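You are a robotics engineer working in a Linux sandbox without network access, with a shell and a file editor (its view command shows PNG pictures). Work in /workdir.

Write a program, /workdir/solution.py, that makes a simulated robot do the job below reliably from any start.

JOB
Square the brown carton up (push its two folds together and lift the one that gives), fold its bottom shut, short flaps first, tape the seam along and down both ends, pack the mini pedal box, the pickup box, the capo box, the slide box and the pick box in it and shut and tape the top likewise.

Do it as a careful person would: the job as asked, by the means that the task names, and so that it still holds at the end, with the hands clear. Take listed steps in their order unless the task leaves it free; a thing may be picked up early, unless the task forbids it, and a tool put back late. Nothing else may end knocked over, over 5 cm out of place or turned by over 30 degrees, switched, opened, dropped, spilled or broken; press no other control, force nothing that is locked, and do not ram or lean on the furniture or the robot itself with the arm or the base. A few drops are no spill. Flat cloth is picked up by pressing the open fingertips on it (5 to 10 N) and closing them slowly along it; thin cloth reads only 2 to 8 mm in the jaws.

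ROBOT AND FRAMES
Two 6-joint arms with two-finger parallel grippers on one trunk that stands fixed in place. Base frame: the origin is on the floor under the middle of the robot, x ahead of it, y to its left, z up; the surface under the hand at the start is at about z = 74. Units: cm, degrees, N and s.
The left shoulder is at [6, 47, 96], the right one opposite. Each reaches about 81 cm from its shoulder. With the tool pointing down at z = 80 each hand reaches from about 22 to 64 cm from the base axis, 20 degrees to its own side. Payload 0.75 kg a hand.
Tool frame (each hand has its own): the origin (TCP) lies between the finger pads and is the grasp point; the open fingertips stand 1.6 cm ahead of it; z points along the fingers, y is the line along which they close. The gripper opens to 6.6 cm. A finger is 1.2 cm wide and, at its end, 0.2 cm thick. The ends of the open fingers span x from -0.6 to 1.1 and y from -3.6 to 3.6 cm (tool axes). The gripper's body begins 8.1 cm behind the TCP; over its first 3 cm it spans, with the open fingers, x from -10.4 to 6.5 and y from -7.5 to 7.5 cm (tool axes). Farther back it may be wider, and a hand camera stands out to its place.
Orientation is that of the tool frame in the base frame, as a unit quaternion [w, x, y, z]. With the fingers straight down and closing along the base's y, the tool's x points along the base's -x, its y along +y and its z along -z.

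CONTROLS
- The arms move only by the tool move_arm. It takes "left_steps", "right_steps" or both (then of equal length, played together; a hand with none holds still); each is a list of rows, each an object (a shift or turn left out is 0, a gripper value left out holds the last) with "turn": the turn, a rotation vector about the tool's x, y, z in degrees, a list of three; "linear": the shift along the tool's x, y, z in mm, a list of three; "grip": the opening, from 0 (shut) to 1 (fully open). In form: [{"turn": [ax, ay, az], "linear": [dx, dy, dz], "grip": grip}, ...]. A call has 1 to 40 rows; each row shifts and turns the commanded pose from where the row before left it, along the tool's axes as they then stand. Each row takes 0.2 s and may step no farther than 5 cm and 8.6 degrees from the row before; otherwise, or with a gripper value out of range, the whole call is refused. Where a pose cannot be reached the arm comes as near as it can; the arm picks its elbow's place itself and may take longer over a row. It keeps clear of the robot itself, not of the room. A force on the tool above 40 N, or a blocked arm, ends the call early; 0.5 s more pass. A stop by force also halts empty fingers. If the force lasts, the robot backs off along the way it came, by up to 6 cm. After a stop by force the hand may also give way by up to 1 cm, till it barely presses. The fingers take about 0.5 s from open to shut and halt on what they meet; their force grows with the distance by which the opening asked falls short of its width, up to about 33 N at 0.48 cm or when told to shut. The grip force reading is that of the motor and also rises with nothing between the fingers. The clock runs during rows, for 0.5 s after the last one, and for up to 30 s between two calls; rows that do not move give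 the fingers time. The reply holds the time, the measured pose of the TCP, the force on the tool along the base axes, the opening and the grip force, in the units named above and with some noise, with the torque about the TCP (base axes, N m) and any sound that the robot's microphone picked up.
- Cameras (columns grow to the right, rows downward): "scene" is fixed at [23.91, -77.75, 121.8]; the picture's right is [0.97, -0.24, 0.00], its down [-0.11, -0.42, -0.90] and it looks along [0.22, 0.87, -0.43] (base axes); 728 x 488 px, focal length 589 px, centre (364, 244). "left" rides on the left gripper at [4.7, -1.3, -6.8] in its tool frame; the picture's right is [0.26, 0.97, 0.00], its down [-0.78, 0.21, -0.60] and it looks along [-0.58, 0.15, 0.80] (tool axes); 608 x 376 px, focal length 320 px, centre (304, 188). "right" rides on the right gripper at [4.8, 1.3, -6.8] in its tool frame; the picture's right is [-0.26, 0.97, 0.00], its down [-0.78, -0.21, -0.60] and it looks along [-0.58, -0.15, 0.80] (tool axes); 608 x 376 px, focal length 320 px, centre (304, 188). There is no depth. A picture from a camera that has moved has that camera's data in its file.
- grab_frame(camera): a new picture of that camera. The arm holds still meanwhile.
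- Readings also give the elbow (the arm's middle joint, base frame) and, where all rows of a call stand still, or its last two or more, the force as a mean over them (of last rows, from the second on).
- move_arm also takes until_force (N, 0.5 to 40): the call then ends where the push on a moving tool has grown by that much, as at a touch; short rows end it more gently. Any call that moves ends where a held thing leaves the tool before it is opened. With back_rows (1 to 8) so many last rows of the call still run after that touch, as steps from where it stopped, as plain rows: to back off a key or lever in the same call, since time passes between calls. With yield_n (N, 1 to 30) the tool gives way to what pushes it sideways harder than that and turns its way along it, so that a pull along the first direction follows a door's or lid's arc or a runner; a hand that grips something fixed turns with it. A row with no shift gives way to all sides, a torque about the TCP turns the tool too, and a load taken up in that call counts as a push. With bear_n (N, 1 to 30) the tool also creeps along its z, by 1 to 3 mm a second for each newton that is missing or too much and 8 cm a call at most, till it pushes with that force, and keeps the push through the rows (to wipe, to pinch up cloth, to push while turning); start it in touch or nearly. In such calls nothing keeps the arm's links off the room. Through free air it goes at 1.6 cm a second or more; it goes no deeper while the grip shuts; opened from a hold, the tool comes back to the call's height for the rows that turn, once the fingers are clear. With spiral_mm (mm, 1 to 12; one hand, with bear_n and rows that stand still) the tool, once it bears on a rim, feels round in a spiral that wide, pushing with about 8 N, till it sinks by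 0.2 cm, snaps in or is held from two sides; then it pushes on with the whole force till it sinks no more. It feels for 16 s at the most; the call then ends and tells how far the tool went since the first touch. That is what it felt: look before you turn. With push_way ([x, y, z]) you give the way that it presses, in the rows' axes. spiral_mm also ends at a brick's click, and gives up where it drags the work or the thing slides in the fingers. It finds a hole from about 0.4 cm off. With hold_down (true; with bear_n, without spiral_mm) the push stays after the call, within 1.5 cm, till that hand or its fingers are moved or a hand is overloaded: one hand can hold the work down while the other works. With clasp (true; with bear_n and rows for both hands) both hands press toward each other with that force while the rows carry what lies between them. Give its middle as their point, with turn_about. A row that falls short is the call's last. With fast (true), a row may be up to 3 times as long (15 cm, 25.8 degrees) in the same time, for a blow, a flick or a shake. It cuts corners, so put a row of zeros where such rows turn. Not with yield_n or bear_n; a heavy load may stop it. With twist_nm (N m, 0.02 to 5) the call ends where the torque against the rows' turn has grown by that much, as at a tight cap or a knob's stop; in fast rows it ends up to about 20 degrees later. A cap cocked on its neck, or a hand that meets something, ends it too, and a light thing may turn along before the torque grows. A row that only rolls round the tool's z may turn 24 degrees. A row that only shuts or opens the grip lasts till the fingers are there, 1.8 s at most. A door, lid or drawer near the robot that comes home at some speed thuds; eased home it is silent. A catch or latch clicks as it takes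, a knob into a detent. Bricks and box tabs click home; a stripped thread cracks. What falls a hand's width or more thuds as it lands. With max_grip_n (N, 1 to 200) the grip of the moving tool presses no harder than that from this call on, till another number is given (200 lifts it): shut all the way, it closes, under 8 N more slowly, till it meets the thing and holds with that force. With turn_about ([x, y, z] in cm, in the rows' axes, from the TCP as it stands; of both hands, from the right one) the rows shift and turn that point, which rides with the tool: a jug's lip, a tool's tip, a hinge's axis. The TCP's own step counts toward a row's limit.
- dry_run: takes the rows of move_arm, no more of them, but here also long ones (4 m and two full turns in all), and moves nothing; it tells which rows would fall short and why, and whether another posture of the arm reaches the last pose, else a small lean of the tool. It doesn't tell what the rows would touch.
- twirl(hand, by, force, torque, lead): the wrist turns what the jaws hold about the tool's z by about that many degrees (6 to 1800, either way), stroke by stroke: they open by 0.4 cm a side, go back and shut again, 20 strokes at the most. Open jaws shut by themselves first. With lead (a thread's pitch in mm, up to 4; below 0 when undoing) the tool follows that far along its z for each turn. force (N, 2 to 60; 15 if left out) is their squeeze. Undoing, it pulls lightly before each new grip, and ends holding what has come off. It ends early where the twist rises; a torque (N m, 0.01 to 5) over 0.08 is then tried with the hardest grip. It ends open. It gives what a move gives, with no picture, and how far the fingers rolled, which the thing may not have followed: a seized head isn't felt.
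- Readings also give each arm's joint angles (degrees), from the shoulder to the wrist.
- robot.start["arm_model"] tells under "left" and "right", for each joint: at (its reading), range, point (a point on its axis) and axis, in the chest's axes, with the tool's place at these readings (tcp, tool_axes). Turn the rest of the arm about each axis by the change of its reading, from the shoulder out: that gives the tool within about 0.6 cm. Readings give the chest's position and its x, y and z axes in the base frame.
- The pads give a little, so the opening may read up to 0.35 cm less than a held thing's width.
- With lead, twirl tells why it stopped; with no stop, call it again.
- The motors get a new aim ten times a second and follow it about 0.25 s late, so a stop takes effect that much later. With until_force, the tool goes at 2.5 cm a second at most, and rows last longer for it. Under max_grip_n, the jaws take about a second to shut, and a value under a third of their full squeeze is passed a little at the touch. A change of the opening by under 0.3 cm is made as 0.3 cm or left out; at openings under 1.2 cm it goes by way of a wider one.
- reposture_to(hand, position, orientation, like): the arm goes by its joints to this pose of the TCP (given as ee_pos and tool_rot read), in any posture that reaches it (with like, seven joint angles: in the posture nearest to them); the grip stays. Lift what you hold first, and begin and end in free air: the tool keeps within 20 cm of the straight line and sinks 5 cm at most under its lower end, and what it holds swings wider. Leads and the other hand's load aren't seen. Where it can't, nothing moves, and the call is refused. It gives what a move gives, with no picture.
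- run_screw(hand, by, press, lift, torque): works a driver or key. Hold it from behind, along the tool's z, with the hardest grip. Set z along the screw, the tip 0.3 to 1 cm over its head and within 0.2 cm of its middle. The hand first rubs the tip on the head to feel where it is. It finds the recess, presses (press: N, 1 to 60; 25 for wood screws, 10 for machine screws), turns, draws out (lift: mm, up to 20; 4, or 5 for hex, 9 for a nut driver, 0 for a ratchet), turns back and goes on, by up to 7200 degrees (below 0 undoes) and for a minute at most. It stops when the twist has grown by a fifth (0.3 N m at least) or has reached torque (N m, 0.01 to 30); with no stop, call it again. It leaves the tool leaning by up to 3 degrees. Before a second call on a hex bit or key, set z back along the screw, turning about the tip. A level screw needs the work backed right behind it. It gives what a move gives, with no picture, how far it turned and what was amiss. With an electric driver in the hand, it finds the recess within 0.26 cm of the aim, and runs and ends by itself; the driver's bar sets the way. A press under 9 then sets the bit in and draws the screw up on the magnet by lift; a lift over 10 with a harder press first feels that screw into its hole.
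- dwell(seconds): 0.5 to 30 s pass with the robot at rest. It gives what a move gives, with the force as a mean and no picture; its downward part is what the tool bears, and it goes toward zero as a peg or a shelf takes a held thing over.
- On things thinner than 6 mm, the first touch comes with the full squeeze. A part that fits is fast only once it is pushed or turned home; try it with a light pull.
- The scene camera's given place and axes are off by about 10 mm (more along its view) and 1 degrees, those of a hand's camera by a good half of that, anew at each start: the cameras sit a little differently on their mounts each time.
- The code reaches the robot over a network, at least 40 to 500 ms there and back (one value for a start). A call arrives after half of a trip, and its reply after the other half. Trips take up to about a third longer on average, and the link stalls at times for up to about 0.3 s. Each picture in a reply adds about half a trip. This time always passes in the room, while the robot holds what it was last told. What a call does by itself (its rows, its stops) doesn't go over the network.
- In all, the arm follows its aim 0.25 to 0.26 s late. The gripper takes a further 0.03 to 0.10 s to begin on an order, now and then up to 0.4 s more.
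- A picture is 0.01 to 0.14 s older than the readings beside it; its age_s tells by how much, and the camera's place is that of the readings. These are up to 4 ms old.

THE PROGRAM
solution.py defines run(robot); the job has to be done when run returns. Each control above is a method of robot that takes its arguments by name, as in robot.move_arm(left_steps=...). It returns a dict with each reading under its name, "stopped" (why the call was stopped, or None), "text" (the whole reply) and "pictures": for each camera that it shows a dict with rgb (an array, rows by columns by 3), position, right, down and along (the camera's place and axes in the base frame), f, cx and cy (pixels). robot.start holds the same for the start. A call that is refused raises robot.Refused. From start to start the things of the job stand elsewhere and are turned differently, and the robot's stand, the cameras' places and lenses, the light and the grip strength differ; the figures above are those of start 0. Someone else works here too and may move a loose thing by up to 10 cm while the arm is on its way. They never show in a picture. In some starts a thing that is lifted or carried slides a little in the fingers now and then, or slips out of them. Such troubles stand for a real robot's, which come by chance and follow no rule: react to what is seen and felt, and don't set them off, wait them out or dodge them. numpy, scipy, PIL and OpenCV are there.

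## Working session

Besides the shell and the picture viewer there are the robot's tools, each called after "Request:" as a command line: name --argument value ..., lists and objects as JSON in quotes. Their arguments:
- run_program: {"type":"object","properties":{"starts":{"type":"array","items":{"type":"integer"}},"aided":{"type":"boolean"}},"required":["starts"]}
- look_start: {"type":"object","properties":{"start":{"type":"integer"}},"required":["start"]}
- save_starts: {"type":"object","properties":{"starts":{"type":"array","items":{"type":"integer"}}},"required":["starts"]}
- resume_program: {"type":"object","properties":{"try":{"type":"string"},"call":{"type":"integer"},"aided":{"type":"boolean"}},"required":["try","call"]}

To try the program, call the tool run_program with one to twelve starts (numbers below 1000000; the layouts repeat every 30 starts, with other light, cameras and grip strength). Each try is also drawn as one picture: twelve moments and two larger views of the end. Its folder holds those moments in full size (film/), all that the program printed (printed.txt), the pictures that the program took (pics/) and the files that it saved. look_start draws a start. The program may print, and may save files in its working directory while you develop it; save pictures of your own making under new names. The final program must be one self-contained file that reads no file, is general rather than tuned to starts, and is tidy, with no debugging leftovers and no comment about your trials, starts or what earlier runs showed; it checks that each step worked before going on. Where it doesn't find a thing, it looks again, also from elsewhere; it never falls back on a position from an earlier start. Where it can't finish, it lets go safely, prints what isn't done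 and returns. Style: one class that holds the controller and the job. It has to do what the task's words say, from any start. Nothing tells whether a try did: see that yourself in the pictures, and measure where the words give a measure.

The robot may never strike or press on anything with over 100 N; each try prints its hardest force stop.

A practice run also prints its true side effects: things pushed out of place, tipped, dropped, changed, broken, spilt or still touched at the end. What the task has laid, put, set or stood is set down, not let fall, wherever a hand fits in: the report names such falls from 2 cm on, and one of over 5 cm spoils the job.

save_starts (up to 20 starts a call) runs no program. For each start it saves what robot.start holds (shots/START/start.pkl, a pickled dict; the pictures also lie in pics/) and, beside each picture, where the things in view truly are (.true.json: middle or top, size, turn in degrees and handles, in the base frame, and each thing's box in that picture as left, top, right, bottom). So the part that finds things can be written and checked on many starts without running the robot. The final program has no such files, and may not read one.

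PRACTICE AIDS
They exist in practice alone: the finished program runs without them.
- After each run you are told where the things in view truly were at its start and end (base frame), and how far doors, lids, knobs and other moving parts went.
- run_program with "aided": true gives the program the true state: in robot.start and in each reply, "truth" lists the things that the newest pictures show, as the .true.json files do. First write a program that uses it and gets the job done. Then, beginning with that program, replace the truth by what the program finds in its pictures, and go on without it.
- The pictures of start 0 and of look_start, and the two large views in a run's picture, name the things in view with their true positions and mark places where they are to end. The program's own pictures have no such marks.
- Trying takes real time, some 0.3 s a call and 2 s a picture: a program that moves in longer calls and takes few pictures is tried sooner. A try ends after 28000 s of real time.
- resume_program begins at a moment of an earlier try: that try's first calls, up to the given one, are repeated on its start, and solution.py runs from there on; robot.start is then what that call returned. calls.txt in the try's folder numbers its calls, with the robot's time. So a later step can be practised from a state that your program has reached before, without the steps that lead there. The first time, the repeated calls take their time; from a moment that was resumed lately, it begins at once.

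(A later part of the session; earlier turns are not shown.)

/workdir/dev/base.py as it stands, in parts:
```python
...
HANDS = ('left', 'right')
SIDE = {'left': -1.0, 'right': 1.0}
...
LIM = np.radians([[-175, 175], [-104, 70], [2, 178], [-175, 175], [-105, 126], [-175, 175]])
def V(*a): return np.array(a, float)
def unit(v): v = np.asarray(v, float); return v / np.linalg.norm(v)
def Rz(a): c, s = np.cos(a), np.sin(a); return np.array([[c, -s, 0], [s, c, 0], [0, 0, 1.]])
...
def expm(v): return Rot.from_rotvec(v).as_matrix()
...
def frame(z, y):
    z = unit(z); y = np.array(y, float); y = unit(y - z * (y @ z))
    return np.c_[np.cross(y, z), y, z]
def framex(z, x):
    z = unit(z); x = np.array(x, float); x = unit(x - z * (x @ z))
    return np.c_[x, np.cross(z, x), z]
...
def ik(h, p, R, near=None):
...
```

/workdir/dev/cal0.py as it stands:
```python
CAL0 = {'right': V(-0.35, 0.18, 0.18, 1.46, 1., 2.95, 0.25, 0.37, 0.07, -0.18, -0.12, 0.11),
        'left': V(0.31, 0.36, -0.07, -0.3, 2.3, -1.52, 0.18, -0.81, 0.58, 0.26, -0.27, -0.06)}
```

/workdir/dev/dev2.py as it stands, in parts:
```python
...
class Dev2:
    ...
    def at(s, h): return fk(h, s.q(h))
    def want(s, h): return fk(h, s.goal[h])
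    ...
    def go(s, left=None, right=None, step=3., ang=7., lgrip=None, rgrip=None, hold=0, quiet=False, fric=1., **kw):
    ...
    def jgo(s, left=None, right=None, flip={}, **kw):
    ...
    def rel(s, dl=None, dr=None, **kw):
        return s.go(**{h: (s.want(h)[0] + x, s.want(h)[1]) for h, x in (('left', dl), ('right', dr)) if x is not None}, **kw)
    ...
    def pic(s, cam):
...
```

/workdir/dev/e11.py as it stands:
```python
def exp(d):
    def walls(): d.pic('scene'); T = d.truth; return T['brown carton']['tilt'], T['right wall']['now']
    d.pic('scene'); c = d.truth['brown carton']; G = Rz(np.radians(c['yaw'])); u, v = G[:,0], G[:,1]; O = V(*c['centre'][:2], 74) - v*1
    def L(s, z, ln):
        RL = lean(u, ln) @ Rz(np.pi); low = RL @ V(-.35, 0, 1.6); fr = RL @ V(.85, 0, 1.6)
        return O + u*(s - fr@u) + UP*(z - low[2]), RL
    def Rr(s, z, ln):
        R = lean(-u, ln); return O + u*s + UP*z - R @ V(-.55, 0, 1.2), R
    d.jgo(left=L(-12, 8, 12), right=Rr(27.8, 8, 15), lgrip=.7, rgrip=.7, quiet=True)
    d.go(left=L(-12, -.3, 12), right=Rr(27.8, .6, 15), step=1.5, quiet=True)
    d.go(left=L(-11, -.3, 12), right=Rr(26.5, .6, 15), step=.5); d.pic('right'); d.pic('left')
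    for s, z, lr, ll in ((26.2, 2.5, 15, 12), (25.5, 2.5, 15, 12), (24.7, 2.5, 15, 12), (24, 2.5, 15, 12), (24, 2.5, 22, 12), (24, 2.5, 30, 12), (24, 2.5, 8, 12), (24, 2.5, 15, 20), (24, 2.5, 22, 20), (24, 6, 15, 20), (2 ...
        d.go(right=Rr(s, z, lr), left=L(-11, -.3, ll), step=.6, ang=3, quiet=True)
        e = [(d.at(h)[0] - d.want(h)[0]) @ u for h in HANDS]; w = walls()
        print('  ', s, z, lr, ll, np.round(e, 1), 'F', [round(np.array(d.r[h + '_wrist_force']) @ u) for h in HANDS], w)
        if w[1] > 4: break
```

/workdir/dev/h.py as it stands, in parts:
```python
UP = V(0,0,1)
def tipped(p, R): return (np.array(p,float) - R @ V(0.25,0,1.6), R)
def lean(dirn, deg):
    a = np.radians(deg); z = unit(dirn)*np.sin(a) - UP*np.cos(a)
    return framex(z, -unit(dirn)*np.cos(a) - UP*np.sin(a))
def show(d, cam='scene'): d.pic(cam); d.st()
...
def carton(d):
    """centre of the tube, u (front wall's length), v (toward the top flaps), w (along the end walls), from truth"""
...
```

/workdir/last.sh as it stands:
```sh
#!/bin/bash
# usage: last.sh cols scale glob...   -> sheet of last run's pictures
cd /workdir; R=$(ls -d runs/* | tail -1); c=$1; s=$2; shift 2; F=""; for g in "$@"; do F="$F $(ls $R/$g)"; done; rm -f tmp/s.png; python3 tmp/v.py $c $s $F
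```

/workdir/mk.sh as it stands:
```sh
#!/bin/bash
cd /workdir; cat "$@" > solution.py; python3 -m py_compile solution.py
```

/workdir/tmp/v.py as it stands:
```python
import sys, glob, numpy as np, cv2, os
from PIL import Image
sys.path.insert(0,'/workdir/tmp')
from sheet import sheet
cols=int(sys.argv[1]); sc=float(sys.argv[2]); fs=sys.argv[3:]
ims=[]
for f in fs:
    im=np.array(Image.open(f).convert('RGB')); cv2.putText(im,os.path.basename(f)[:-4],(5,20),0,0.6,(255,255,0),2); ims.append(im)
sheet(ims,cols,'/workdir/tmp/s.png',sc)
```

Request:
run_program --starts '[0]' --aided true

```text
start 0: the program ran to its end; ended at 32 s after 28 calls; force stops 0; side effects: none; picture: runs/017_start0/film.png
truly, at the start (base frame, cm): brown carton middle [43.8, -6.6, 74.2], turned -98.0 degrees; mini pedal box middle [48.1, 26.8, 76.6], turned -7.0 degrees; brown carton inside top [39.4, -6.0, 82.3], turned -98.0 degrees; pickup box middle [62.0, 25.0, 76.0], turned -7.0 degrees; capo box middle [44.0, 18.0, 75.6], turned -9.0 degrees; slide box middle [54.7, 16.7, 76.0], turned -9.0 degrees; pick box middle [64.4, 15.5, 75.4], turned -6.0 degrees; brown carton front bottom flap middle [34.8, -5.3, 74.2], turned to 0.0 degrees (shut 90.0, open 0.0); brown carton left bottom flap middle [35.6, -2.4, 74.8], turned to 0.0 degrees (shut 90.0, open 0.0); brown carton back bottom flap middle [32.5, -21.2, 75.1], turned to 0.0 degrees (shut 90.0, open 0.0); brown carton left wall middle [44.2, -3.7, 74.8], turned to 2.0 degrees (shut 90.0, open 0.0); brown carton back wall middle [41.5, -22.5, 75.1], turned to 178.0 degrees (shut 90.0, open 0.0); brown carton right bottom flap middle [32.4, -24.2, 74.5], turned to -0.0 degrees (shut 90.0, open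 0.0); brown carton right wall middle [41.1, -25.5, 74.5], turned to 2.0 degrees (shut 90.0, open 0.0); brown carton left top flap middle [52.9, -4.9, 74.8], turned to 0.0 degrees (shut 90.0, open 0.0); brown carton front top flap middle [52.9, -8.0, 74.2], turned to 0.0 degrees (shut 90.0, open 0.0)
truly, at the end (base frame, cm): brown carton middle [43.8, -6.4, 74.2], turned -98.0 degrees; mini pedal box middle [48.1, 26.8, 76.6], turned -7.0 degrees; brown carton inside top [39.4, -5.8, 82.3], turned -98.0 degrees; pickup box middle [62.0, 25.0, 76.0], turned -7.0 degrees; capo box middle [44.0, 18.0, 75.6], turned -9.0 degrees; slide box middle [54.7, 16.7, 76.0], turned -9.0 degrees; pick box middle [64.4, 15.5, 75.4], turned -6.0 degrees; brown carton left wall middle [44.3, -3.5, 74.8], turned to 2.0 degrees (shut 90.0, open 0.0); brown carton right wall middle [41.1, -25.3, 74.5], turned to 2.0 degrees (shut 90.0, open 0.0); brown carton back wall middle [41.6, -22.3, 75.1], turned to 178.0 degrees (shut 90.0, open 0.0); brown carton left bottom flap middle [35.6, -2.2, 74.8], turned to 0.0 degrees (shut 90.0, open 0.0); brown carton left top flap middle [52.9, -4.7, 74.8], turned to 0.0 degrees (shut 90.0, open 0.0); brown carton right bottom flap middle [32.5, -24.0, 74.5], turned to -0.0 degrees (shut 90.0, open 0.0); brown carton right top flap middle [49.8, -26.5, 74.5], turned to -0.0 degrees (shut 90.0, open 0.0); red tape gun middle [43.6, -42.1, 76.9], turned -14.0 degrees; brown carton back bottom flap middle [32.5, -21.0, 75.1], turned to 0.0 degrees (shut 90.0, open 0.0)
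truly, parts that move: brown carton front bottom flap turns from 90 (shut) to 0 (open) degrees: 0 at the start, 0 to 0 on the way, 0 at the end; brown carton left bottom flap turns from 90 (shut) to 0 (open) degrees: 0 at the start, 0 to 0 on the way, 0 at the end; brown carton back bottom flap turns from 90 (shut) to 0 (open) degrees: 0 at the start, 0 to 0 on the way, 0 at the end; brown carton left wall turns from 90 (shut) to 0 (open) degrees: 2 at the start, 2 to 2 on the way, 2 at the end; brown carton back wall turns from 90 (shut) to 0 (open) degrees: 178 at the start, 178 to 178 on the way, 178 at the end; brown carton right bottom flap turns from 90 (shut) to 0 (open) degrees: -0 at the start, -0 to -0 on the way, -0 at the end; brown carton right wall turns from 90 (shut) to 0 (open) degrees: 2 at the start, 2 to 2 on the way, 2 at the end; brown carton left top flap turns from 90 (shut) to 0 (open) degrees: 0 at the start, 0 to 0 on the way, 0 at the end
#4 l [44.5  5.6 75.3] err [0.3 0.4 0.1] rot [0.5 0.4 0.4] F [-12  15   6] w 4.58 q [ -44   53   65  -11   54 -118]
#4 r [ 39.  -33.5  75.6] err [0.1 0.1 0.3] rot [ 0.3 -0.   0.2] F [-7 -4  5] w 4.61 q [ 15  24 124  29  28 -97]
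   26.2 2.5 15 12 [-0.4 -0.2] F [-11, 1] (0, 2.0)
   25.5 2.5 15 12 [-0.4 -0.1] F [-10, 5] (0, 2.0)
   24.7 2.5 15 12 [-0.4 -0.1] F [-9, 4] (0, 2.0)
   24 2.5 15 12 [-0.4 -0.1] F [-9, 5] (0, 2.0)
   24 2.5 22 12 [-0.3 -0.1] F [-9, -1] (0, 2.0)
   24 2.5 30 12 [-0.3 -0.2] F [-8, -1] (0, 2.0)
   24 2.5 8 12 [-0.3 -0.2] F [-5, 5] (0, 2.0)
   24 2.5 15 20 [-0.3 -0.2] F [6, -5] (0, 2.0)
   24 2.5 22 20 [-0.3 -0.2] F [7, -2] (0, 2.0)
   24 6 15 20 [-0.3 -0.1] F [4, 0] (0, 2.0)
   23.5 9 15 20 [-0.3 -0. ] F [5, 0] (0, 2.0)
```

```bash
cd /workdir; ./last.sh 2 1 'p005r.png' 'p006l.png'
```

```text
(no output)
```

View /workdir/tmp/s.png

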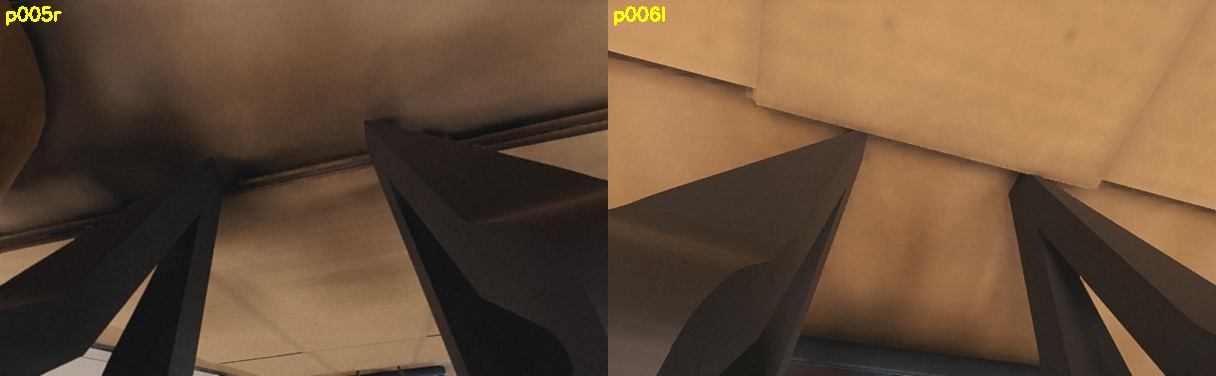

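```bash
cd /workdir; python3 - <<'EOF'
s=open('dev/e11.py').read()
s=s.replace("Rr(27.8, .6, 15)","Rr(27.8, .3, 15)").replace("Rr(26.5, .6, 15), step=.5); d.pic('right'); d.pic('left')","Rr(26.3, .3, 15), step=.5)")
s=s.replace("((26.2, 2.5, 15, 12), (25.5, 2.5, 15, 12),","((25.5, .3, 15, 12), (25.5, 2.5, 15, 12),")
open('dev/e11.py','w').write(s)
EOF
./mk.sh dev/base.py dev/cal0.py dev/dev2.py dev/h.py dev/e11.py
```

```text
(no output)
```

Request:
run_program --starts '[0]' --aided true

```text
start 0: the program ran to its end; ended at 25 s after 20 calls; force stops 0; side effects: order carton is still touched; order carton right is still touched; order carton back is still touched; order carton left is still touched; picture: runs/018_start0/film.png
truly, at the start (base frame, cm): brown carton middle [43.8, -6.6, 74.2], turned -98.0 degrees; mini pedal box middle [48.1, 26.8, 76.6], turned -7.0 degrees; brown carton inside top [39.4, -6.0, 82.3], turned -98.0 degrees; pickup box middle [62.0, 25.0, 76.0], turned -7.0 degrees; capo box middle [44.0, 18.0, 75.6], turned -9.0 degrees; slide box middle [54.7, 16.7, 76.0], turned -9.0 degrees; pick box middle [64.4, 15.5, 75.4], turned -6.0 degrees; brown carton front bottom flap middle [34.8, -5.3, 74.2], turned to 0.0 degrees (shut 90.0, open 0.0); brown carton left bottom flap middle [35.6, -2.4, 74.8], turned to 0.0 degrees (shut 90.0, open 0.0); brown carton back bottom flap middle [32.5, -21.2, 75.1], turned to 0.0 degrees (shut 90.0, open 0.0); brown carton left wall middle [44.2, -3.7, 74.8], turned to 2.0 degrees (shut 90.0, open 0.0); brown carton back wall middle [41.5, -22.5, 75.1], turned to 178.0 degrees (shut 90.0, open 0.0); brown carton right bottom flap middle [32.4, -24.2, 74.5], turned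 to -0.0 degrees (shut 90.0, open 0.0); brown carton right wall middle [41.1, -25.5, 74.5], turned to 2.0 degrees (shut 90.0, open 0.0); brown carton left top flap middle [52.9, -4.9, 74.8], turned to 0.0 degrees (shut 90.0, open 0.0); brown carton front top flap middle [52.9, -8.0, 74.2], turned to 0.0 degrees (shut 90.0, open 0.0)
truly, at the end (base frame, cm): brown carton middle [44.2, -5.2, 74.2], turned -99.0 degrees; mini pedal box middle [48.1, 26.8, 76.6], turned -7.0 degrees; brown carton inside top [39.8, -4.5, 82.4], turned -99.0 degrees; pickup box middle [62.0, 25.0, 76.0], turned -7.0 degrees; capo box middle [44.0, 18.0, 75.6], turned -9.0 degrees; slide box middle [54.7, 16.7, 76.0], turned -9.0 degrees; pick box middle [64.4, 15.5, 75.4], turned -6.0 degrees; brown carton right wall middle [41.3, -23.9, 75.3], turned to 7.8 degrees (shut 90.0, open 0.0); brown carton left wall middle [44.7, -2.1, 75.7], turned to 7.8 degrees (shut 90.0, open 0.0); brown carton back wall middle [41.8, -20.8, 76.8], turned to 172.2 degrees (shut 90.0, open 0.0); red tape gun middle [43.8, -42.3, 76.9], turned -13.0 degrees; brown carton right bottom flap middle [32.7, -22.6, 75.2], turned to -0.0 degrees (shut 90.0, open 0.0); brown carton right top flap middle [50.0, -25.2, 75.3], turned to 0.2 degrees (shut 90.0, open 0.0); brown carton left top flap middle [53.3, -3.4, 75.7], turned to -0.0 degrees (shut 90.0, open 0.0); brown carton left bottom flap middle [36.0, -0.8, 75.7], turned to 0.0 degrees (shut 90.0, open 0.0); brown carton back bottom flap middle [32.8, -19.4, 76.7], turned to 0.0 degrees (shut 90.0, open 0.0)
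truly, parts that move: brown carton front bottom flap turns from 90 (shut) to 0 (open) degrees: 0 at the start, 0 to 0 on the way, 0 at the end; brown carton left bottom flap turns from 90 (shut) to 0 (open) degrees: 0 at the start, 0 to 0 on the way, 0 at the end; brown carton back bottom flap turns from 90 (shut) to 0 (open) degrees: 0 at the start, 0 to 0 on the way, 0 at the end; brown carton left wall turns from 90 (shut) to 0 (open) degrees: 2 at the start, 2 to 7.9 on the way, 7.8 at the end; brown carton back wall turns from 90 (shut) to 0 (open) degrees: 178 at the start, 172.1 to 178 on the way, 172.2 at the end; brown carton right bottom flap turns from 90 (shut) to 0 (open) degrees: -0 at the start, -0 to -0 on the way, -0 at the end; brown carton right wall turns from 90 (shut) to 0 (open) degrees: 2 at the start, 2 to 7.9 on the way, 7.8 at the end; brown carton left top flap turns from 90 (shut) to 0 (open) degrees: 0 at the start, 0 to 0 on the way, -0 at the end
#4 l [44.5  5.6 75.3] err [0.3 0.4 0.1] rot [0.7 0.4 0.4] F [-12  15   6] w 4.56 q [ -44   53   65  -11   54 -118]
#4 r [ 39.  -33.3  75.3] err [ 0.1 -0.   0.3] rot [-0.1  0.1  0.3] F [-7 -5  5] w 4.61 q [ 15  25 124  28  28 -97]
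   25.5 0.3 15 12 [-0.7  0.5] F [-14, 12] (0, 2.0)
   25.5 2.5 15 12 [-0.8  0.4] F [-14, 6] (3, 2.0)
   24.7 2.5 15 12 [-1.   0.9] F [-13, 16] (3, 2.0)
   24 2.5 15 12 [-1.1  1.4] F [-13, 22] (3, 2.0)
   24 2.5 22 12 [-1.4  1.2] F [-14, 16] (3, 2.0)
   24 2.5 30 12 [-1.4  1.2] F [-13, 17] (3, 2.0)
   24 2.5 8 12 [-1.4  1.3] F [-13, 19] (3, 2.0)
   24 2.5 15 20 [-1.5  1. ] F [-4, 8] (0, 7.8)
```

```bash
cd /workdir; cat > dev/e12.py <<'EOF'
def exp(d):
    def walls(): d.pic('scene'); T = d.truth; return T['brown carton']['tilt'], T['right wall']['now'], T['brown carton']['centre']
    d.pic('scene'); c = d.truth['brown carton']; G = Rz(np.radians(c['yaw'])); u, v = G[:,0], G[:,1]; O = V(*c['centre'][:2], 74) - v*1
    def L(s, z, ln):
        RL = lean(u, ln); low = RL @ V(.85, 0, 1.6); fr = RL @ V(-.35, 0, 1.6)
        return O + u*(s - fr@u) + UP*(z - low[2]), RL
    g = 3.5
    def Rr(s, z, lam):
        l = np.radians(lam); R = frame(-u*np.sin(l) - UP*np.cos(l), -u*np.cos(l) + UP*np.sin(l)); return O + u*s + UP*z - R @ V(.25, -g/2, 1.6), R
    def rep(t):
        e = [(d.at(h)[0] - d.want(h)[0]) @ u for h in HANDS]
        print('  ', t, np.round(e, 1), 'z', (d.at('right')[0] - d.want('right')[0])[2].round(2), 'F', [round(np.array(d.r[h + '_wrist_force']) @ u) for h in HANDS], d.r['right_wrist_force'][2], walls())
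    d.jgo(left=L(-11.8, 8, 22), right=Rr(27.8, 8, 8.5), lgrip=.7, rgrip=g/6.6, quiet=True)
    d.go(left=L(-11.8, -.2, 22), right=Rr(27.8, -.1, 8.5), step=1.5, quiet=True); rep('down')
    d.go(left=L(-10.8, -.2, 22), right=Rr(26.0, -.1, 8.5), step=.5, quiet=True); rep('squeeze')
    d.go(right=Rr(25.6, 2.5, 8.5), step=.5, quiet=True); rep('lift')
    for ll in (28, 34, 40):
        d.go(left=L(-10.8, -.2, ll), ang=3, quiet=True); rep(ll)
    d.go(right=Rr(24.6, 2.5, 8.5), step=.5, quiet=True); rep('more')
    for ll in (34, 28, 22):
        d.go(left=L(-10.8, -.2, ll), ang=3, quiet=True); rep(ll)
EOF
./mk.sh dev/base.py dev/cal0.py dev/dev2.py dev/h.py dev/e12.py
```

```text
(no output)
```

Request:
run_program --starts '[0]' --aided true

```text
start 0: the program ran to its end; ended at 22 s after 22 calls; force stops 0; side effects: order carton right is still touched; order carton back is still touched; order carton left is still touched; picture: runs/019_start0/film.png
truly, at the start (base frame, cm): brown carton middle [43.8, -6.6, 74.2], turned -98.0 degrees; mini pedal box middle [48.1, 26.8, 76.6], turned -7.0 degrees; brown carton inside top [39.4, -6.0, 82.3], turned -98.0 degrees; pickup box middle [62.0, 25.0, 76.0], turned -7.0 degrees; capo box middle [44.0, 18.0, 75.6], turned -9.0 degrees; slide box middle [54.7, 16.7, 76.0], turned -9.0 degrees; pick box middle [64.4, 15.5, 75.4], turned -6.0 degrees; brown carton front bottom flap middle [34.8, -5.3, 74.2], turned to 0.0 degrees (shut 90.0, open 0.0); brown carton left bottom flap middle [35.6, -2.4, 74.8], turned to 0.0 degrees (shut 90.0, open 0.0); brown carton back bottom flap middle [32.5, -21.2, 75.1], turned to 0.0 degrees (shut 90.0, open 0.0); brown carton left wall middle [44.2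, -3.7, 74.8], turned to 2.0 degrees (shut 90.0, open 0.0); brown carton back wall middle [41.5, -22.5, 75.1], turned to 178.0 degrees (shut 90.0, open 0.0); brown carton right bottom flap middle [32.4, -24.2, 74.5], turned to -0.0 degrees (shut 90.0, open 0.0); brown carton right wall middle [41.1, -25.5, 74.5], turned to 2.0 degrees (shut 90.0, open 0.0); brown carton left top flap middle [52.9, -4.9, 74.8], turned to 0.0 degrees (shut 90.0, open 0.0); brown carton front top flap middle [52.9, -8.0, 74.2], turned to 0.0 degrees (shut 90.0, open 0.0)
truly, at the end (base frame, cm): brown carton middle [44.3, -5.6, 74.6], turned -99.0 degrees; mini pedal box middle [48.1, 26.8, 76.6], turned -7.0 degrees; brown carton inside top [40.0, -5.2, 82.9], turned -99.0 degrees; pickup box middle [62.0, 25.0, 76.0], turned -7.0 degrees; capo box middle [44.0, 18.0, 75.6], turned -9.0 degrees; slide box middle [54.7, 16.7, 76.0], turned -9.0 degrees; pick box middle [64.4, 15.5, 75.4], turned -6.0 degrees; brown carton right wall middle [41.4, -24.4, 75.4], turned to 9.1 degrees (shut 90.0, open 0.0); brown carton left wall middle [44.8, -2.6, 76.4], turned to 9.1 degrees (shut 90.0, open 0.0); brown carton back wall middle [41.9, -21.3, 77.2], turned to 170.9 degrees (shut 90.0, open 0.0); brown carton right bottom flap middle [32.7, -23.0, 75.5], turned to -0.0 degrees (shut 90.0, open 0.0); brown carton right top flap middle [50.0, -25.7, 75.3], turned to 0.1 degrees (shut 90.0, open 0.0); brown carton left bottom flap middle [36.2, -1.2, 76.5], turned to 0.0 degrees (shut 90.0, open 0.0); brown carton left top flap middle [53.5, -3.9, 76.3], turned to 0.0 degrees (shut 90.0, open 0.0); red tape gun middle [43.3, -41.7, 76.9], turned -13.0 degrees; brown carton back bottom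 flap middle [32.9, -19.9, 77.3], turned to 0.0 degrees (shut 90.0, open 0.0)
truly, parts that move: brown carton front bottom flap turns from 90 (shut) to 0 (open) degrees: 0 at the start, 0 to 0 on the way, 0 at the end; brown carton left bottom flap turns from 90 (shut) to 0 (open) degrees: 0 at the start, 0 to 0 on the way, 0 at the end; brown carton back bottom flap turns from 90 (shut) to 0 (open) degrees: 0 at the start, 0 to 0 on the way, 0 at the end; brown carton left wall turns from 90 (shut) to 0 (open) degrees: 2 at the start, 2 to 9.1 on the way, 9.1 at the end; brown carton back wall turns from 90 (shut) to 0 (open) degrees: 178 at the start, 170.9 to 178 on the way, 170.9 at the end; brown carton right bottom flap turns from 90 (shut) to 0 (open) degrees: -0 at the start, -0 to -0 on the way, -0 at the end; brown carton right wall turns from 90 (shut) to 0 (open) degrees: 2 at the start, 2 to 9.1 on the way, 9.1 at the end; brown carton left top flap turns from 90 (shut) to 0 (open) degrees: 0 at the start, 0 to 0 on the way, 0 at the end
   down [-0.1 -0.2] z 0.38 F [-6, 0] 4.7 (2, 2.0, [43.8, -6.7, 74.5])
   squeeze [-0.6  0.3] z 0.3 F [-13, 10] 4.6 (2, 2.0, [44.0, -6.0, 74.5])
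   lift [-0.6  0.6] z -0.24 F [-12, 8] -8.4 (1, 2.0, [44.0, -6.0, 75.1])
   28 [-0.6  0.5] z -0.18 F [1, 7] -7.9 (1, 2.0, [44.1, -6.0, 75.2])
   34 [-0.7  0.4] z -0.11 F [-1, 7] -8.7 (1, 2.0, [44.1, -5.9, 75.3])
   40 [-0.7  0.3] z -0.06 F [-5, 5] -8.6 (1, 2.0, [44.1, -5.8, 75.4])
   more [-0.8  1.2] z -0.05 F [-6, 20] 3.0 (1, 2.0, [44.2, -5.8, 75.4])
   34 [-0.8  1.2] z -0.04 F [-11, 19] 2.4 (2, 8.1, [44.2, -5.8, 74.9])
   28 [-1.   0.9] z -0.03 F [-16, 15] 3.2 (1, 8.3, [44.3, -5.6, 74.8])
   22 [-1.1  0.9] z -0.03 F [-17, 16] 2.1 (2, 9.1, [44.3, -5.6, 74.6])
```

```bash
cd /workdir
cat >> dev/h.py <<'EOF'
def clasp_hands(c, M, gap, tau=32, off=V(0,0,0)):
    """M=[u, f, up] at the start of a quarter turn; the side toward -f comes up"""
    u, f, n = M.T; m = (n - f) / 2**.5; t = np.radians(tau); out = {}
    for h in HANDS:
        s = SIDE[h]; z = -s*u*np.cos(t) - m*np.sin(t); R = framex(z, -m)
        out[h] = (c + M @ off + s*u*(11.4 + gap) - R @ V(-.35, 0, 1.6), R)
    return out
EOF
cat > dev/e13.py <<'EOF'
def exp(d):
    def walls(): d.pic('scene'); T = d.truth; return T['brown carton']['tilt'], T['right wall']['now'], T['brown carton']['centre'], T['brown carton']['yaw']
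    G = Rz(np.radians(-98)); u, v = G[:,0], G[:,1]; O = V(43.8,-6.6, 74) - v*1
    def L(s, z, ln):
        RL = lean(u, ln); low = RL @ V(.85, 0, 1.6); fr = RL @ V(-.35, 0, 1.6)
        return O + u*(s - fr@u) + UP*(z - low[2]), RL
    g = 3.5
    def Rr(s, z, lam):
        l = np.radians(lam); R = frame(-u*np.sin(l) - UP*np.cos(l), -u*np.cos(l) + UP*np.sin(l)); return O + u*s + UP*z - R @ V(.25, -g/2, 1.6), R
    def arc(th, out=0):
        t = np.radians(th); lam = np.interp(th, [10,25,50,90,135], [12,22,40,44,24])
        b = np.interp(th, [10,25,50,70,90,135], [1.6,1.2,2.4,2.4,2.6,2.3]) - out
        return Rr(11 + (16-b)*np.cos(t) + .4*np.sin(t), .35 + (16-b)*np.sin(t) - .4*np.cos(t), lam)
    def to(a0, a1, out=0, **k): d.go(right=[arc(b, out) for b in np.linspace(a0,a1,int(abs(a1-a0)/4)+2)[1:]], step=1.5, **k); print(walls())
    d.go(left=L(-11, -.1, 36)); to(10,30); to(30,55); to(55,76)
    d.rel(dl=-u*5+UP*6, quiet=True); d.rel(dl=-u*12+UP*10, quiet=True); print(walls())
    to(76,110); to(110,137); to(137,85,out=1.5)
    d.rel(dr=u*4+UP*5, quiet=True); print(walls())
    c, u, v, w = carton(d); u = unit(V(u[0],u[1],0)); M = np.c_[u, np.cross(UP, u), UP]; off = V(0,0,1.5); c = c + (w@u)*1.5*u
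    H = clasp_hands(c + UP*4, M, 5, off=off); d.jgo(**H, lgrip=1, rgrip=1)
    d.go(**clasp_hands(c, M, 2, off=off), step=1.5, quiet=True); d.go(**clasp_hands(c, M, -.8, off=off), step=.7); print(walls())
    d.go(**clasp_hands(c + UP*4, M, -.8, off=off), step=1, quiet=True); print(walls())
    W = V(39,-10,74+13.1); yaw = np.radians(-60) - np.arctan2(u[1], u[0])
    def at(f): return clasp_hands(c + UP*4*(1-f) + (W + UP*2 - c)*f + UP*3*np.sin(np.pi*f), Rz(yaw*f) @ expm(-u*np.pi/2*f) @ M, -.8, off=off)
    way = [at(f) for f in np.linspace(0,1,17)[1:]]
    d.go(**{h: [x[h] for x in way] for h in HANDS}); show(d)
    Me = Rz(yaw) @ expm(-u*np.pi/2) @ M
    d.go(**clasp_hands(W, Me, -.8, off=off), step=.7); show(d)
    d.go(**clasp_hands(W, Me, 4, off=off), step=1); show(d); print(carton(d))
EOF
./mk.sh dev/base.py dev/cal0.py dev/dev2.py dev/h.py dev/e13.py; tail -4 runs/019_start0/calls.txt | cut -c1-100
```

```text
19 20.6 s move_arm
20 20.8 s grab_frame
21 22.1 s move_arm
22 22.3 s grab_frame
```

Request:
resume_program --try "019_start0" --call 17 --aided true

```text
start 0: the program ran to its end; ended at 61 s after 25 calls; force stops 0; side effects: none; picture: runs/020_start0/film.png
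truly, at the start (base frame, cm): brown carton middle [43.8, -6.6, 74.2], turned -98.0 degrees; mini pedal box middle [48.1, 26.8, 76.6], turned -7.0 degrees; brown carton inside top [39.4, -6.0, 82.3], turned -98.0 degrees; pickup box middle [62.0, 25.0, 76.0], turned -7.0 degrees; capo box middle [44.0, 18.0, 75.6], turned -9.0 degrees; slide box middle [54.7, 16.7, 76.0], turned -9.0 degrees; pick box middle [64.4, 15.5, 75.4], turned -6.0 degrees; brown carton front bottom flap middle [34.8, -5.3, 74.2], turned to 0.0 degrees (shut 90.0, open 0.0); brown carton left bottom flap middle [35.6, -2.4, 74.8], turned to 0.0 degrees (shut 90.0, open 0.0); brown carton back bottom flap middle [32.5, -21.2, 75.1], turned to 0.0 degrees (shut 90.0, open 0.0); brown carton left wall middle [44.2, -3.7, 74.8], turned to 2.0 degrees (shut 90.0, open 0.0); brown carton back wall middle [41.5, -22.5, 75.1], turned to 178.0 degrees (shut 90.0, open 0.0); brown carton right bottom flap middle [32.4, -24.2, 74.5], turned to -0.0 degrees (shut 90.0, open 0.0); brown carton right wall middle [41.1, -25.5, 74.5], turned to 2.0 degrees (shut 90.0, open 0.0); brown carton left top flap middle [52.9, -4.9, 74.8], turned to 0.0 degrees (shut 90.0, open 0.0); brown carton front top flap middle [52.9, -8.0, 74.2], turned to 0.0 degrees (shut 90.0, open 0.0)
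truly, at the end (base frame, cm): brown carton middle [46.1, 1.3, 74.2], turned -94.0 degrees; mini pedal box middle [48.1, 26.8, 76.6], turned -7.0 degrees; brown carton inside top [41.7, 1.6, 82.3], turned -94.0 degrees; pickup box middle [62.0, 25.0, 76.0], turned -7.0 degrees; capo box middle [44.0, 18.0, 75.6], turned -9.0 degrees; slide box middle [54.7, 16.7, 76.0], turned -9.0 degrees; pick box middle [64.4, 15.5, 75.4], turned -6.0 degrees; brown carton left wall middle [46.3, 4.3, 74.8], turned to 2.0 degrees (shut 90.0, open 0.0); brown carton right wall middle [44.9, -17.7, 74.5], turned to 2.0 degrees (shut 90.0, open 0.0); brown carton back wall middle [45.1, -14.7, 75.1], turned to 178.0 degrees (shut 90.0, open 0.0); brown carton left bottom flap middle [37.6, 4.8, 74.9], turned to -0.9 degrees (shut 90.0, open 0.0); brown carton left top flap middle [55.0, 3.7, 74.9], turned to -0.7 degrees (shut 90.0, open 0.0); brown carton right bottom flap middle [36.1, -17.1, 74.5], turned to 1.1 degrees (shut 90.0, open 0.0); brown carton front bottom flap middle [37.0, 1.9, 74.3], turned to 1.2 degrees (shut 90.0, open 0.0); brown carton back bottom flap middle [36.0, -14.1, 75.2], turned to -0.9 degrees (shut 90.0, open 0.0); brown carton right top flap middle [53.6, -18.3, 74.5], turned to 0.3 degrees (shut 90.0, open 0.0)
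truly, parts that move: brown carton front bottom flap turns from 90 (shut) to 0 (open) degrees: 0 at the start, 0 to 1.2 on the way, 1.2 at the end; brown carton left bottom flap turns from 90 (shut) to 0 (open) degrees: 0 at the start, -0.9 to 0 on the way, -0.9 at the end; brown carton back bottom flap turns from 90 (shut) to 0 (open) degrees: 0 at the start, -0.9 to 0 on the way, -0.9 at the end; brown carton left wall turns from 90 (shut) to 0 (open) degrees: 2 at the start, 2 to 75.3 on the way, 2 at the end; brown carton back wall turns from 90 (shut) to 0 (open) degrees: 178 at the start, 104.7 to 178 on the way, 178 at the end; brown carton right bottom flap turns from 90 (shut) to 0 (open) degrees: -0 at the start, -0.1 to 1.1 on the way, 1.1 at the end; brown carton right wall turns from 90 (shut) to 0 (open) degrees: 2 at the start, 2 to 75.3 on the way, 2 at the end; brown carton left top flap turns from 90 (shut) to 0 (open) degrees: 0 at the start, -0.7 to 0 on the way, -0.7 at the end
resumed from /workdir/runs/019_start0/states.pkl 17
#18 l [44.5  5.6 75.7] err [ 0.5  0.6 -0. ] rot [ 0.8 -0.1  0.3] F [12 -2  0] w 4.61 q [-36  49  80 -47  41  97]
#19 r [ 39.9 -29.2  83.5] err [-0.1 -0.5 -0.1] rot [-0.6  1.1  0.3] F [ 6 -4 -6] w 3.58 q [ 15  15 122  36  39  -9]
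(2, 26.5, [44.1, -5.6, 74.8], -99.0)
#21 r [ 40.4 -25.1  87.6] err [ 0.6 -0.7  1.2] rot [ 0.2 -1.  -0.5] F [ -7 -14   9] w 3.53 q [ 14  11 121  56  44 -22]
(3, 53.4, [44.5, -5.4, 74.7], -98.0)
#23 r [ 41.  -20.8  89.8] err [ 0.8 -0.   2. ] rot [ 1.2 -1.3 -1. ] F [ -9 -11  18] w 3.4 q [ 21  11 116  58  43 -15]
(3, 75.3, [44.5, -5.4, 74.7], -98.0)
(3, 18.1, [45.8, 2.2, 74.8], -94.0)
#28 r [ 42.2 -12.7  89.5] err [-0.   0.   0.2] rot [ 0.1  0.4 -0. ] F [-10  -7   0] w 3.5 q [ 34  20 101  40  40  11]
(3, 18.1, [45.8, 2.2, 74.8], -94.0)
#30 r [43.  -6.8 86.2] err [-0.2  0.   0.1] rot [-0.1  0.5 -0.2] F [-10  -9   0] w 3.5 q [42 33 83 20 46 35]
(3, 18.1, [45.8, 2.2, 74.8], -94.0)
#32 r [ 41.3 -18.9  91.6] err [-0.2  0.1 -0.1] rot [-0.   0.6  0.7] F [10  6 -4] w 3.5 q [ 24  13 114  56  44 -12]
(3, 18.1, [45.8, 2.2, 74.8], -94.0)
(3, 18.1, [45.8, 2.2, 74.8], -94.0)
#37 l [45.8 10.7 82.7] err [-0.1  0.  -0.1] rot [0.1 0.6 0. ] F [ 0 -1  4] w 6.59 q [-30  38 112  56 -49  24]
#37 r [ 43.7 -25.1  82.7] err [-0.1  0.2  0.5] rot [0.5 0.5 0.3] F [2 0 4] w 6.59 q [ 11  30 131 118  57 146]
#39 l [45.5  5.  78.7] err [ 0.1  0.  -0.1] rot [0.3 0.3 0.2] F [-7  8  7] w 6.59 q [-37  47 102  47 -46  28]
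#39 r [ 44.  -19.3  78.7] err [0.  0.1 0.4] rot [ 0.2  0.3 -0. ] F [-7 -4  8] w 6.59 q [ 21  39 125 131  56 140]
(0, 2.0, [46.1, 1.3, 74.2], -94.0)
(0, 2.0, [46.1, 1.3, 74.2], -94.0)
Traceback (most recent call last):
  File "solution.py", line 234, in run
    try: exp(d)
         ~~~^^^
  File "solution.py", line 305, in exp
    d.go(**{h: [x[h] for x in way] for h in HANDS}); show(d)
    ~~~~^^^^^^^^^^^^^^^^^^^^^^^^^^^^^^^^^^^^^^^^^^^
  File "solution.py", line 175, in go
    raise RuntimeError(f'unreachable {h} {p} {None if a is None else np.degrees(a)}')
RuntimeError: unreachable right [ 44.78 -19.83  85.98] [ 16.11  27.14 118.18  96.99  50.69 187.49]
```

```bash
cd /workdir; cat >> dev/h.py <<'EOF'
def branch(h, poses):
    best = None
    for flip in (False, True):
        a = ik(h, *poses[0])
        if a is None: raise RuntimeError(f'unreachable {h} start')
        if flip: a = a + V(0, 0, 0, np.pi, -2 * a[4], np.pi); a[[3, 5]] = (a[[3, 5]] + np.pi) % (2 * np.pi) - np.pi
        m = 9
        for p, R in poses:
            a = ik(h, p, R, a)
            if a is None: raise RuntimeError(f'unreachable {h} {p}')
            m = min(m, (a - LIM[:, 0]).min(), (LIM[:, 1] - a).min())
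        m = min(m, 0.3) - 0.01 * flip
        if best is None or m > best[0]: best = (m, flip)
    return best[1]
def quarter(d, c, M, W, yaw, off=V(0,0,1.5), sq=-.8):
    u = M[:,0]; dy = np.radians(yaw) - np.arctan2(u[1], u[0])
    def at(f): return clasp_hands(c + UP*4*(1-f) + (W + UP*2 - c)*f + UP*3*np.sin(np.pi*f), Rz(dy*f) @ expm(-u*np.pi/2*f) @ M, sq, off=off)
    way = [at(f) for f in np.linspace(0,1,17)]; H = clasp_hands(c + UP*4, M, 5, off=off)
    d.jgo(**H, flip={h: branch(h, [H[h]] + [x[h] for x in way]) for h in HANDS}, lgrip=1, rgrip=1)
    d.go(**clasp_hands(c, M, 2, off=off), step=1.5, quiet=True); d.go(**clasp_hands(c, M, sq, off=off), step=.7); show(d)
    d.go(**way[0], step=1, quiet=True)
    d.go(**{h: [x[h] for x in way[1:]] for h in HANDS}); show(d)
    Me = Rz(dy) @ expm(-u*np.pi/2) @ M
    d.go(**clasp_hands(W, Me, sq, off=off), step=.7); show(d)
    d.go(**clasp_hands(W, Me, 4, off=off), step=1, quiet=True); show(d); print(carton(d))
EOF
cat > dev/e13.py <<'EOF'
def exp(d):
    def walls(): d.pic('scene'); T = d.truth; return T['brown carton']['tilt'], T['right wall']['now'], T['brown carton']['centre'], T['brown carton']['yaw']
    G = Rz(np.radians(-98)); u, v = G[:,0], G[:,1]; O = V(43.8,-6.6, 74) - v*1
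    def L(s, z, ln):
        RL = lean(u, ln); low = RL @ V(.85, 0, 1.6); fr = RL @ V(-.35, 0, 1.6)
        return O + u*(s - fr@u) + UP*(z - low[2]), RL
    g = 3.5
    def Rr(s, z, lam):
        l = np.radians(lam); R = frame(-u*np.sin(l) - UP*np.cos(l), -u*np.cos(l) + UP*np.sin(l)); return O + u*s + UP*z - R @ V(.25, -g/2, 1.6), R
    def arc(th, out=0):
        t = np.radians(th); b = np.interp(th, [10,30,50,135], [1.4,.7,.5,.5]) - out
        return Rr(11 + 16*np.cos(t) - b*max(0, np.cos(t)), .15 + 16*np.sin(t) - b*(np.sin(t) if th < 90 else 1), 10)
    def stop(th):
        t = np.radians(th); r = np.interp(th, [45,75], [0,2.5])
        return L(-11 + r*np.cos(t) - .4*r/2.5, -.1 + r*np.sin(t), np.interp(th, [30,45,80], [34,36,50]))
    def to(a0, a1, out=0, both=False):
        B = np.linspace(a0,a1,int(abs(a1-a0)/4)+2)[1:]
        d.go(right=[arc(b, out) for b in B], left=[stop(b) for b in B] if both else None, step=1.5); print(walls())
    to(10,30,both=True); to(30,60,both=True); to(60,88,both=True)
    d.rel(dl=-u*5+UP*3, quiet=True, step=1); d.rel(dl=-u*12+UP*10, quiet=True); print(walls())
    to(88,115); to(115,138); to(138,85)
    d.rel(dr=u*4+UP*2, quiet=True, step=1); d.rel(dr=u*4+UP*4, quiet=True); print(walls())
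    c, u, v, w = carton(d); u = unit(V(u[0],u[1],0)); M = np.c_[u, np.cross(UP, u), UP]
    if d.truth['right wall']['now'] > 60: quarter(d, c + (w@u)*1.5*u, M, V(39,-10,74+13.1), -60)
EOF
./mk.sh dev/base.py dev/cal0.py dev/dev2.py dev/h.py dev/e13.py
```

```text
(no output)
```

Request:
resume_program --try "019_start0" --call 17 --aided true

```text
start 0: the program ran to its end; ended at 43 s after 18 calls; force stops 0; side effects: none; picture: runs/021_start0/film.png
truly, at the start (base frame, cm): brown carton middle [43.8, -6.6, 74.2], turned -98.0 degrees; mini pedal box middle [48.1, 26.8, 76.6], turned -7.0 degrees; brown carton inside top [39.4, -6.0, 82.3], turned -98.0 degrees; pickup box middle [62.0, 25.0, 76.0], turned -7.0 degrees; capo box middle [44.0, 18.0, 75.6], turned -9.0 degrees; slide box middle [54.7, 16.7, 76.0], turned -9.0 degrees; pick box middle [64.4, 15.5, 75.4], turned -6.0 degrees; brown carton front bottom flap middle [34.8, -5.3, 74.2], turned to 0.0 degrees (shut 90.0, open 0.0); brown carton left bottom flap middle [35.6, -2.4, 74.8], turned to 0.0 degrees (shut 90.0, open 0.0); brown carton back bottom flap middle [32.5, -21.2, 75.1], turned to 0.0 degrees (shut 90.0, open 0.0); brown carton left wall middle [44.2, -3.7, 74.8], turned to 2.0 degrees (shut 90.0, open 0.0); brown carton back wall middle [41.5, -22.5, 75.1], turned to 178.0 degrees (shut 90.0, open 0.0); brown carton right bottom flap middle [32.4, -24.2, 74.5], turned to -0.0 degrees (shut 90.0, open 0.0); brown carton right wall middle [41.1, -25.5, 74.5], turned to 2.0 degrees (shut 90.0, open 0.0); brown carton left top flap middle [52.9, -4.9, 74.8], turned to 0.0 degrees (shut 90.0, open 0.0); brown carton front top flap middle [52.9, -8.0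, 74.2], turned to 0.0 degrees (shut 90.0, open 0.0)
truly, at the end (base frame, cm): brown carton middle [44.2, -2.6, 74.2], turned -97.0 degrees; mini pedal box middle [48.1, 26.8, 76.6], turned -7.0 degrees; brown carton inside top [39.8, -2.0, 82.3], turned -97.0 degrees; pickup box middle [62.0, 25.0, 76.0], turned -7.0 degrees; capo box middle [44.0, 18.0, 75.6], turned -9.0 degrees; slide box middle [54.7, 16.7, 76.0], turned -9.0 degrees; pick box middle [64.4, 15.5, 75.4], turned -6.0 degrees; brown carton back wall middle [42.4, -16.5, 82.1], turned to 151.9 degrees (shut 90.0, open 0.0); blue order tray middle [54.7, 21.3, 74.6], turned -97.0 degrees; brown carton back bottom flap middle [33.3, -15.4, 82.1], turned to 0.0 degrees (shut 90.0, open 0.0); brown carton back top flap middle [51.4, -17.7, 82.1], turned to 0.0 degrees (shut 90.0, open 0.0); brown carton right wall middle [41.8, -20.6, 78.0], turned to 28.1 degrees (shut 90.0, open 0.0); brown carton right bottom flap middle [33.2, -19.4, 78.0], turned to -0.0 degrees (shut 90.0, open 0.0); brown carton right top flap middle [50.5, -21.7, 78.0], turned to 0.0 degrees (shut 90.0, open 0.0); brown carton left wall middle [44.7, 1.4, 78.3], turned to 28.1 degrees (shut 90.0, open 0.0); brown carton left top flap middle [53.4, 0.3, 78.3], turned to 0.0 degrees (shut 90.0, open 0.0)
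truly, parts that move: brown carton front bottom flap turns from 90 (shut) to 0 (open) degrees: 0 at the start, 0 to 0 on the way, 0 at the end; brown carton left bottom flap turns from 90 (shut) to 0 (open) degrees: 0 at the start, 0 to 0 on the way, 0 at the end; brown carton back bottom flap turns from 90 (shut) to 0 (open) degrees: 0 at the start, 0 to 0 on the way, 0 at the end; brown carton left wall turns from 90 (shut) to 0 (open) degrees: 2 at the start, 2 to 89.4 on the way, 28.1 at the end; brown carton back wall turns from 90 (shut) to 0 (open) degrees: 178 at the start, 90.6 to 178 on the way, 151.9 at the end; brown carton right bottom flap turns from 90 (shut) to 0 (open) degrees: -0 at the start, -0 to -0 on the way, -0 at the end; brown carton right wall turns from 90 (shut) to 0 (open) degrees: 2 at the start, 2 to 89.4 on the way, 28.1 at the end; brown carton left top flap turns from 90 (shut) to 0 (open) degrees: 0 at the start, 0 to 0 on the way, 0 at the end
resumed from /workdir/runs/019_start0/states.pkl 17
#18 l [44.5  5.6 75.7] err [ 0.4  0.6 -0. ] rot [0.4 0.2 0.1] F [12 -3 -1] w 4.56 q [-37  49  78 -44  42  94]
#18 r [ 39.9 -29.1  83.7] err [ 0.1 -0.9 -0.1] rot [-0.8  0.8 -0.1] F [ -1 -11  -8] w 3.63 q [ 23  16 115  10  44  19]
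(6, 8.5, [44.2, -5.6, 76.3], -99.0)
#20 l [44.5  5.3 76.7] err [-0.1  0.5 -0.7] rot [0.8 0.8 0.2] F [10 -5 -7] w 4.61 q [-35  49  82 -58  42 106]
#20 r [ 40.6 -23.6  89.5] err [ 0.  -0.3  0.2] rot [-0.5  0.3 -0.1] F [-9 -8  0] w 3.54 q [ 30  14 104   8  55  30]
(3, 61.2, [43.7, -6.2, 74.9], -98.0)
#22 l [44.6  6.2 78.1] err [-0.4  0.5 -1.4] rot [ 1.3  1.4 -0.2] F [ 12  -7 -10] w 4.61 q [-32  49  85 -69  46 118]
#22 r [ 41.7 -16.5  91.5] err [ 0.1 -0.1  0.6] rot [-0.1 -0.   0.2] F [-10 -10   2] w 3.53 q [38 21 89  6 62 39]
(6, 89.4, [43.7, -5.5, 75.3], -97.0)
(0, 28.1, [44.2, -2.6, 74.2], -97.0)
#27 r [42.7 -9.3 90. ] err [-0.1  0.   0.1] rot [-0.3  0.6  0.1] F [-11 -11  -1] w 3.5 q [44 32 73  6 66 46]
(0, 28.1, [44.2, -2.6, 74.2], -97.0)
#29 r [43.4 -4.2 86.2] err [-0.1 -0.   0.1] rot [-0.4  0.5  0.2] F [-13 -14  -2] w 3.5 q [47 44 60  5 67 50]
(0, 28.1, [44.2, -2.6, 74.2], -97.0)
#31 r [ 41.5 -17.3  91.5] err [-0.   0.2 -0.3] rot [-0.2  0.6  0.2] F [11  8 -1] w 3.5 q [37 21 91  7 61 38]
(0, 28.1, [44.2, -2.6, 74.2], -97.0)
(0, 28.1, [44.2, -2.6, 74.2], -97.0)
```

```bash
cd /workdir; cat >> dev/h.py <<'EOF'
def cradle(O, u, th, lam, g, press=0.):
    t, l = np.radians(th), np.radians(lam)
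    K = O + u*(11 + 16*np.cos(t)) + UP*(.35 + 16*np.sin(t) - press); e = u*np.cos(t) + UP*np.sin(t); n = u*np.sin(t) - UP*np.cos(t)
    z = -u*np.sin(l) - UP*np.cos(l); y = -u*np.cos(l) + UP*np.sin(l)
    drop = g*np.sin(l) - .38
    if lam < 90 - th: tip = K + n*.38 + z*(drop - .38*np.cos(t))/np.cos(l)
    else: tip = K + n*.38 - e*(drop - .38*np.cos(t))/np.sin(t)
    return tipped(tip + y*g/2, frame(z, y))
def stop_pose(O, u, s, z, ln):
    RL = lean(u, ln); low = RL @ V(.85, 0, 1.6); fr = RL @ V(-.35, 0, 1.6)
    return O + u*(s - fr@u) + UP*(z - low[2]), RL
EOF
cat > dev/e14.py <<'EOF'
def exp(d):
    def walls(): d.pic('scene'); T = d.truth; return T['brown carton']['tilt'], T['right wall']['now'], T['brown carton']['centre'], T['brown carton']['yaw']
    G = Rz(np.radians(-97)); u, v = G[:,0], G[:,1]; O = V(44.2,-2.6, 74); g = 5.5
    lam = lambda th: np.interp(th, [20,50,90,135], [32,40,42,24]); pr = lambda th: np.interp(th, [20,70,80,110,135], [0,0,.5,.5,.3])
    p, R = cradle(O, u, 20, 32, g)
    d.jgo(left=stop_pose(O, u, -12, 8, 38), right=(p - R[:,2]*9, R), rgrip=g/6.6, quiet=True)
    d.go(left=stop_pose(O, u, -11.2, 0, 38), right=(p, R), step=1.5); print(walls())
    def to(a0, a1, k=1):
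        d.go(right=[cradle(O, u, b, lam(b), g, pr(b)*k) for b in np.linspace(a0,a1,int(abs(a1-a0)/4)+2)[1:]], step=1.5); print(walls())
    to(20,55); to(55,81)
    d.rel(dl=-u*3+UP*.5, quiet=True, step=1); print(walls()); d.rel(dl=-u*3+UP*8, quiet=True); d.rel(dl=-u*10+UP*6, quiet=True); print(walls())
    to(81,115); to(115,138); to(138,80,0)
    d.rel(dr=u*3+UP*3, quiet=True, step=1); d.rel(dr=u*4+UP*4, quiet=True); print(walls())
    c, u, v, w = carton(d); u = unit(V(u[0],u[1],0)); M = np.c_[u, np.cross(UP, u), UP]
    if d.truth['right wall']['now'] > 60: quarter(d, c + (w@u)*1.5*u, M, V(39,-10,74+13.1), -60)
EOF
./mk.sh dev/base.py dev/cal0.py dev/dev2.py dev/h.py dev/e14.py; tail -3 runs/021_start0/calls.txt
```

```text
33 41.2 s move_arm
34 42.2 s move_arm
35 42.4 s grab_frame
```

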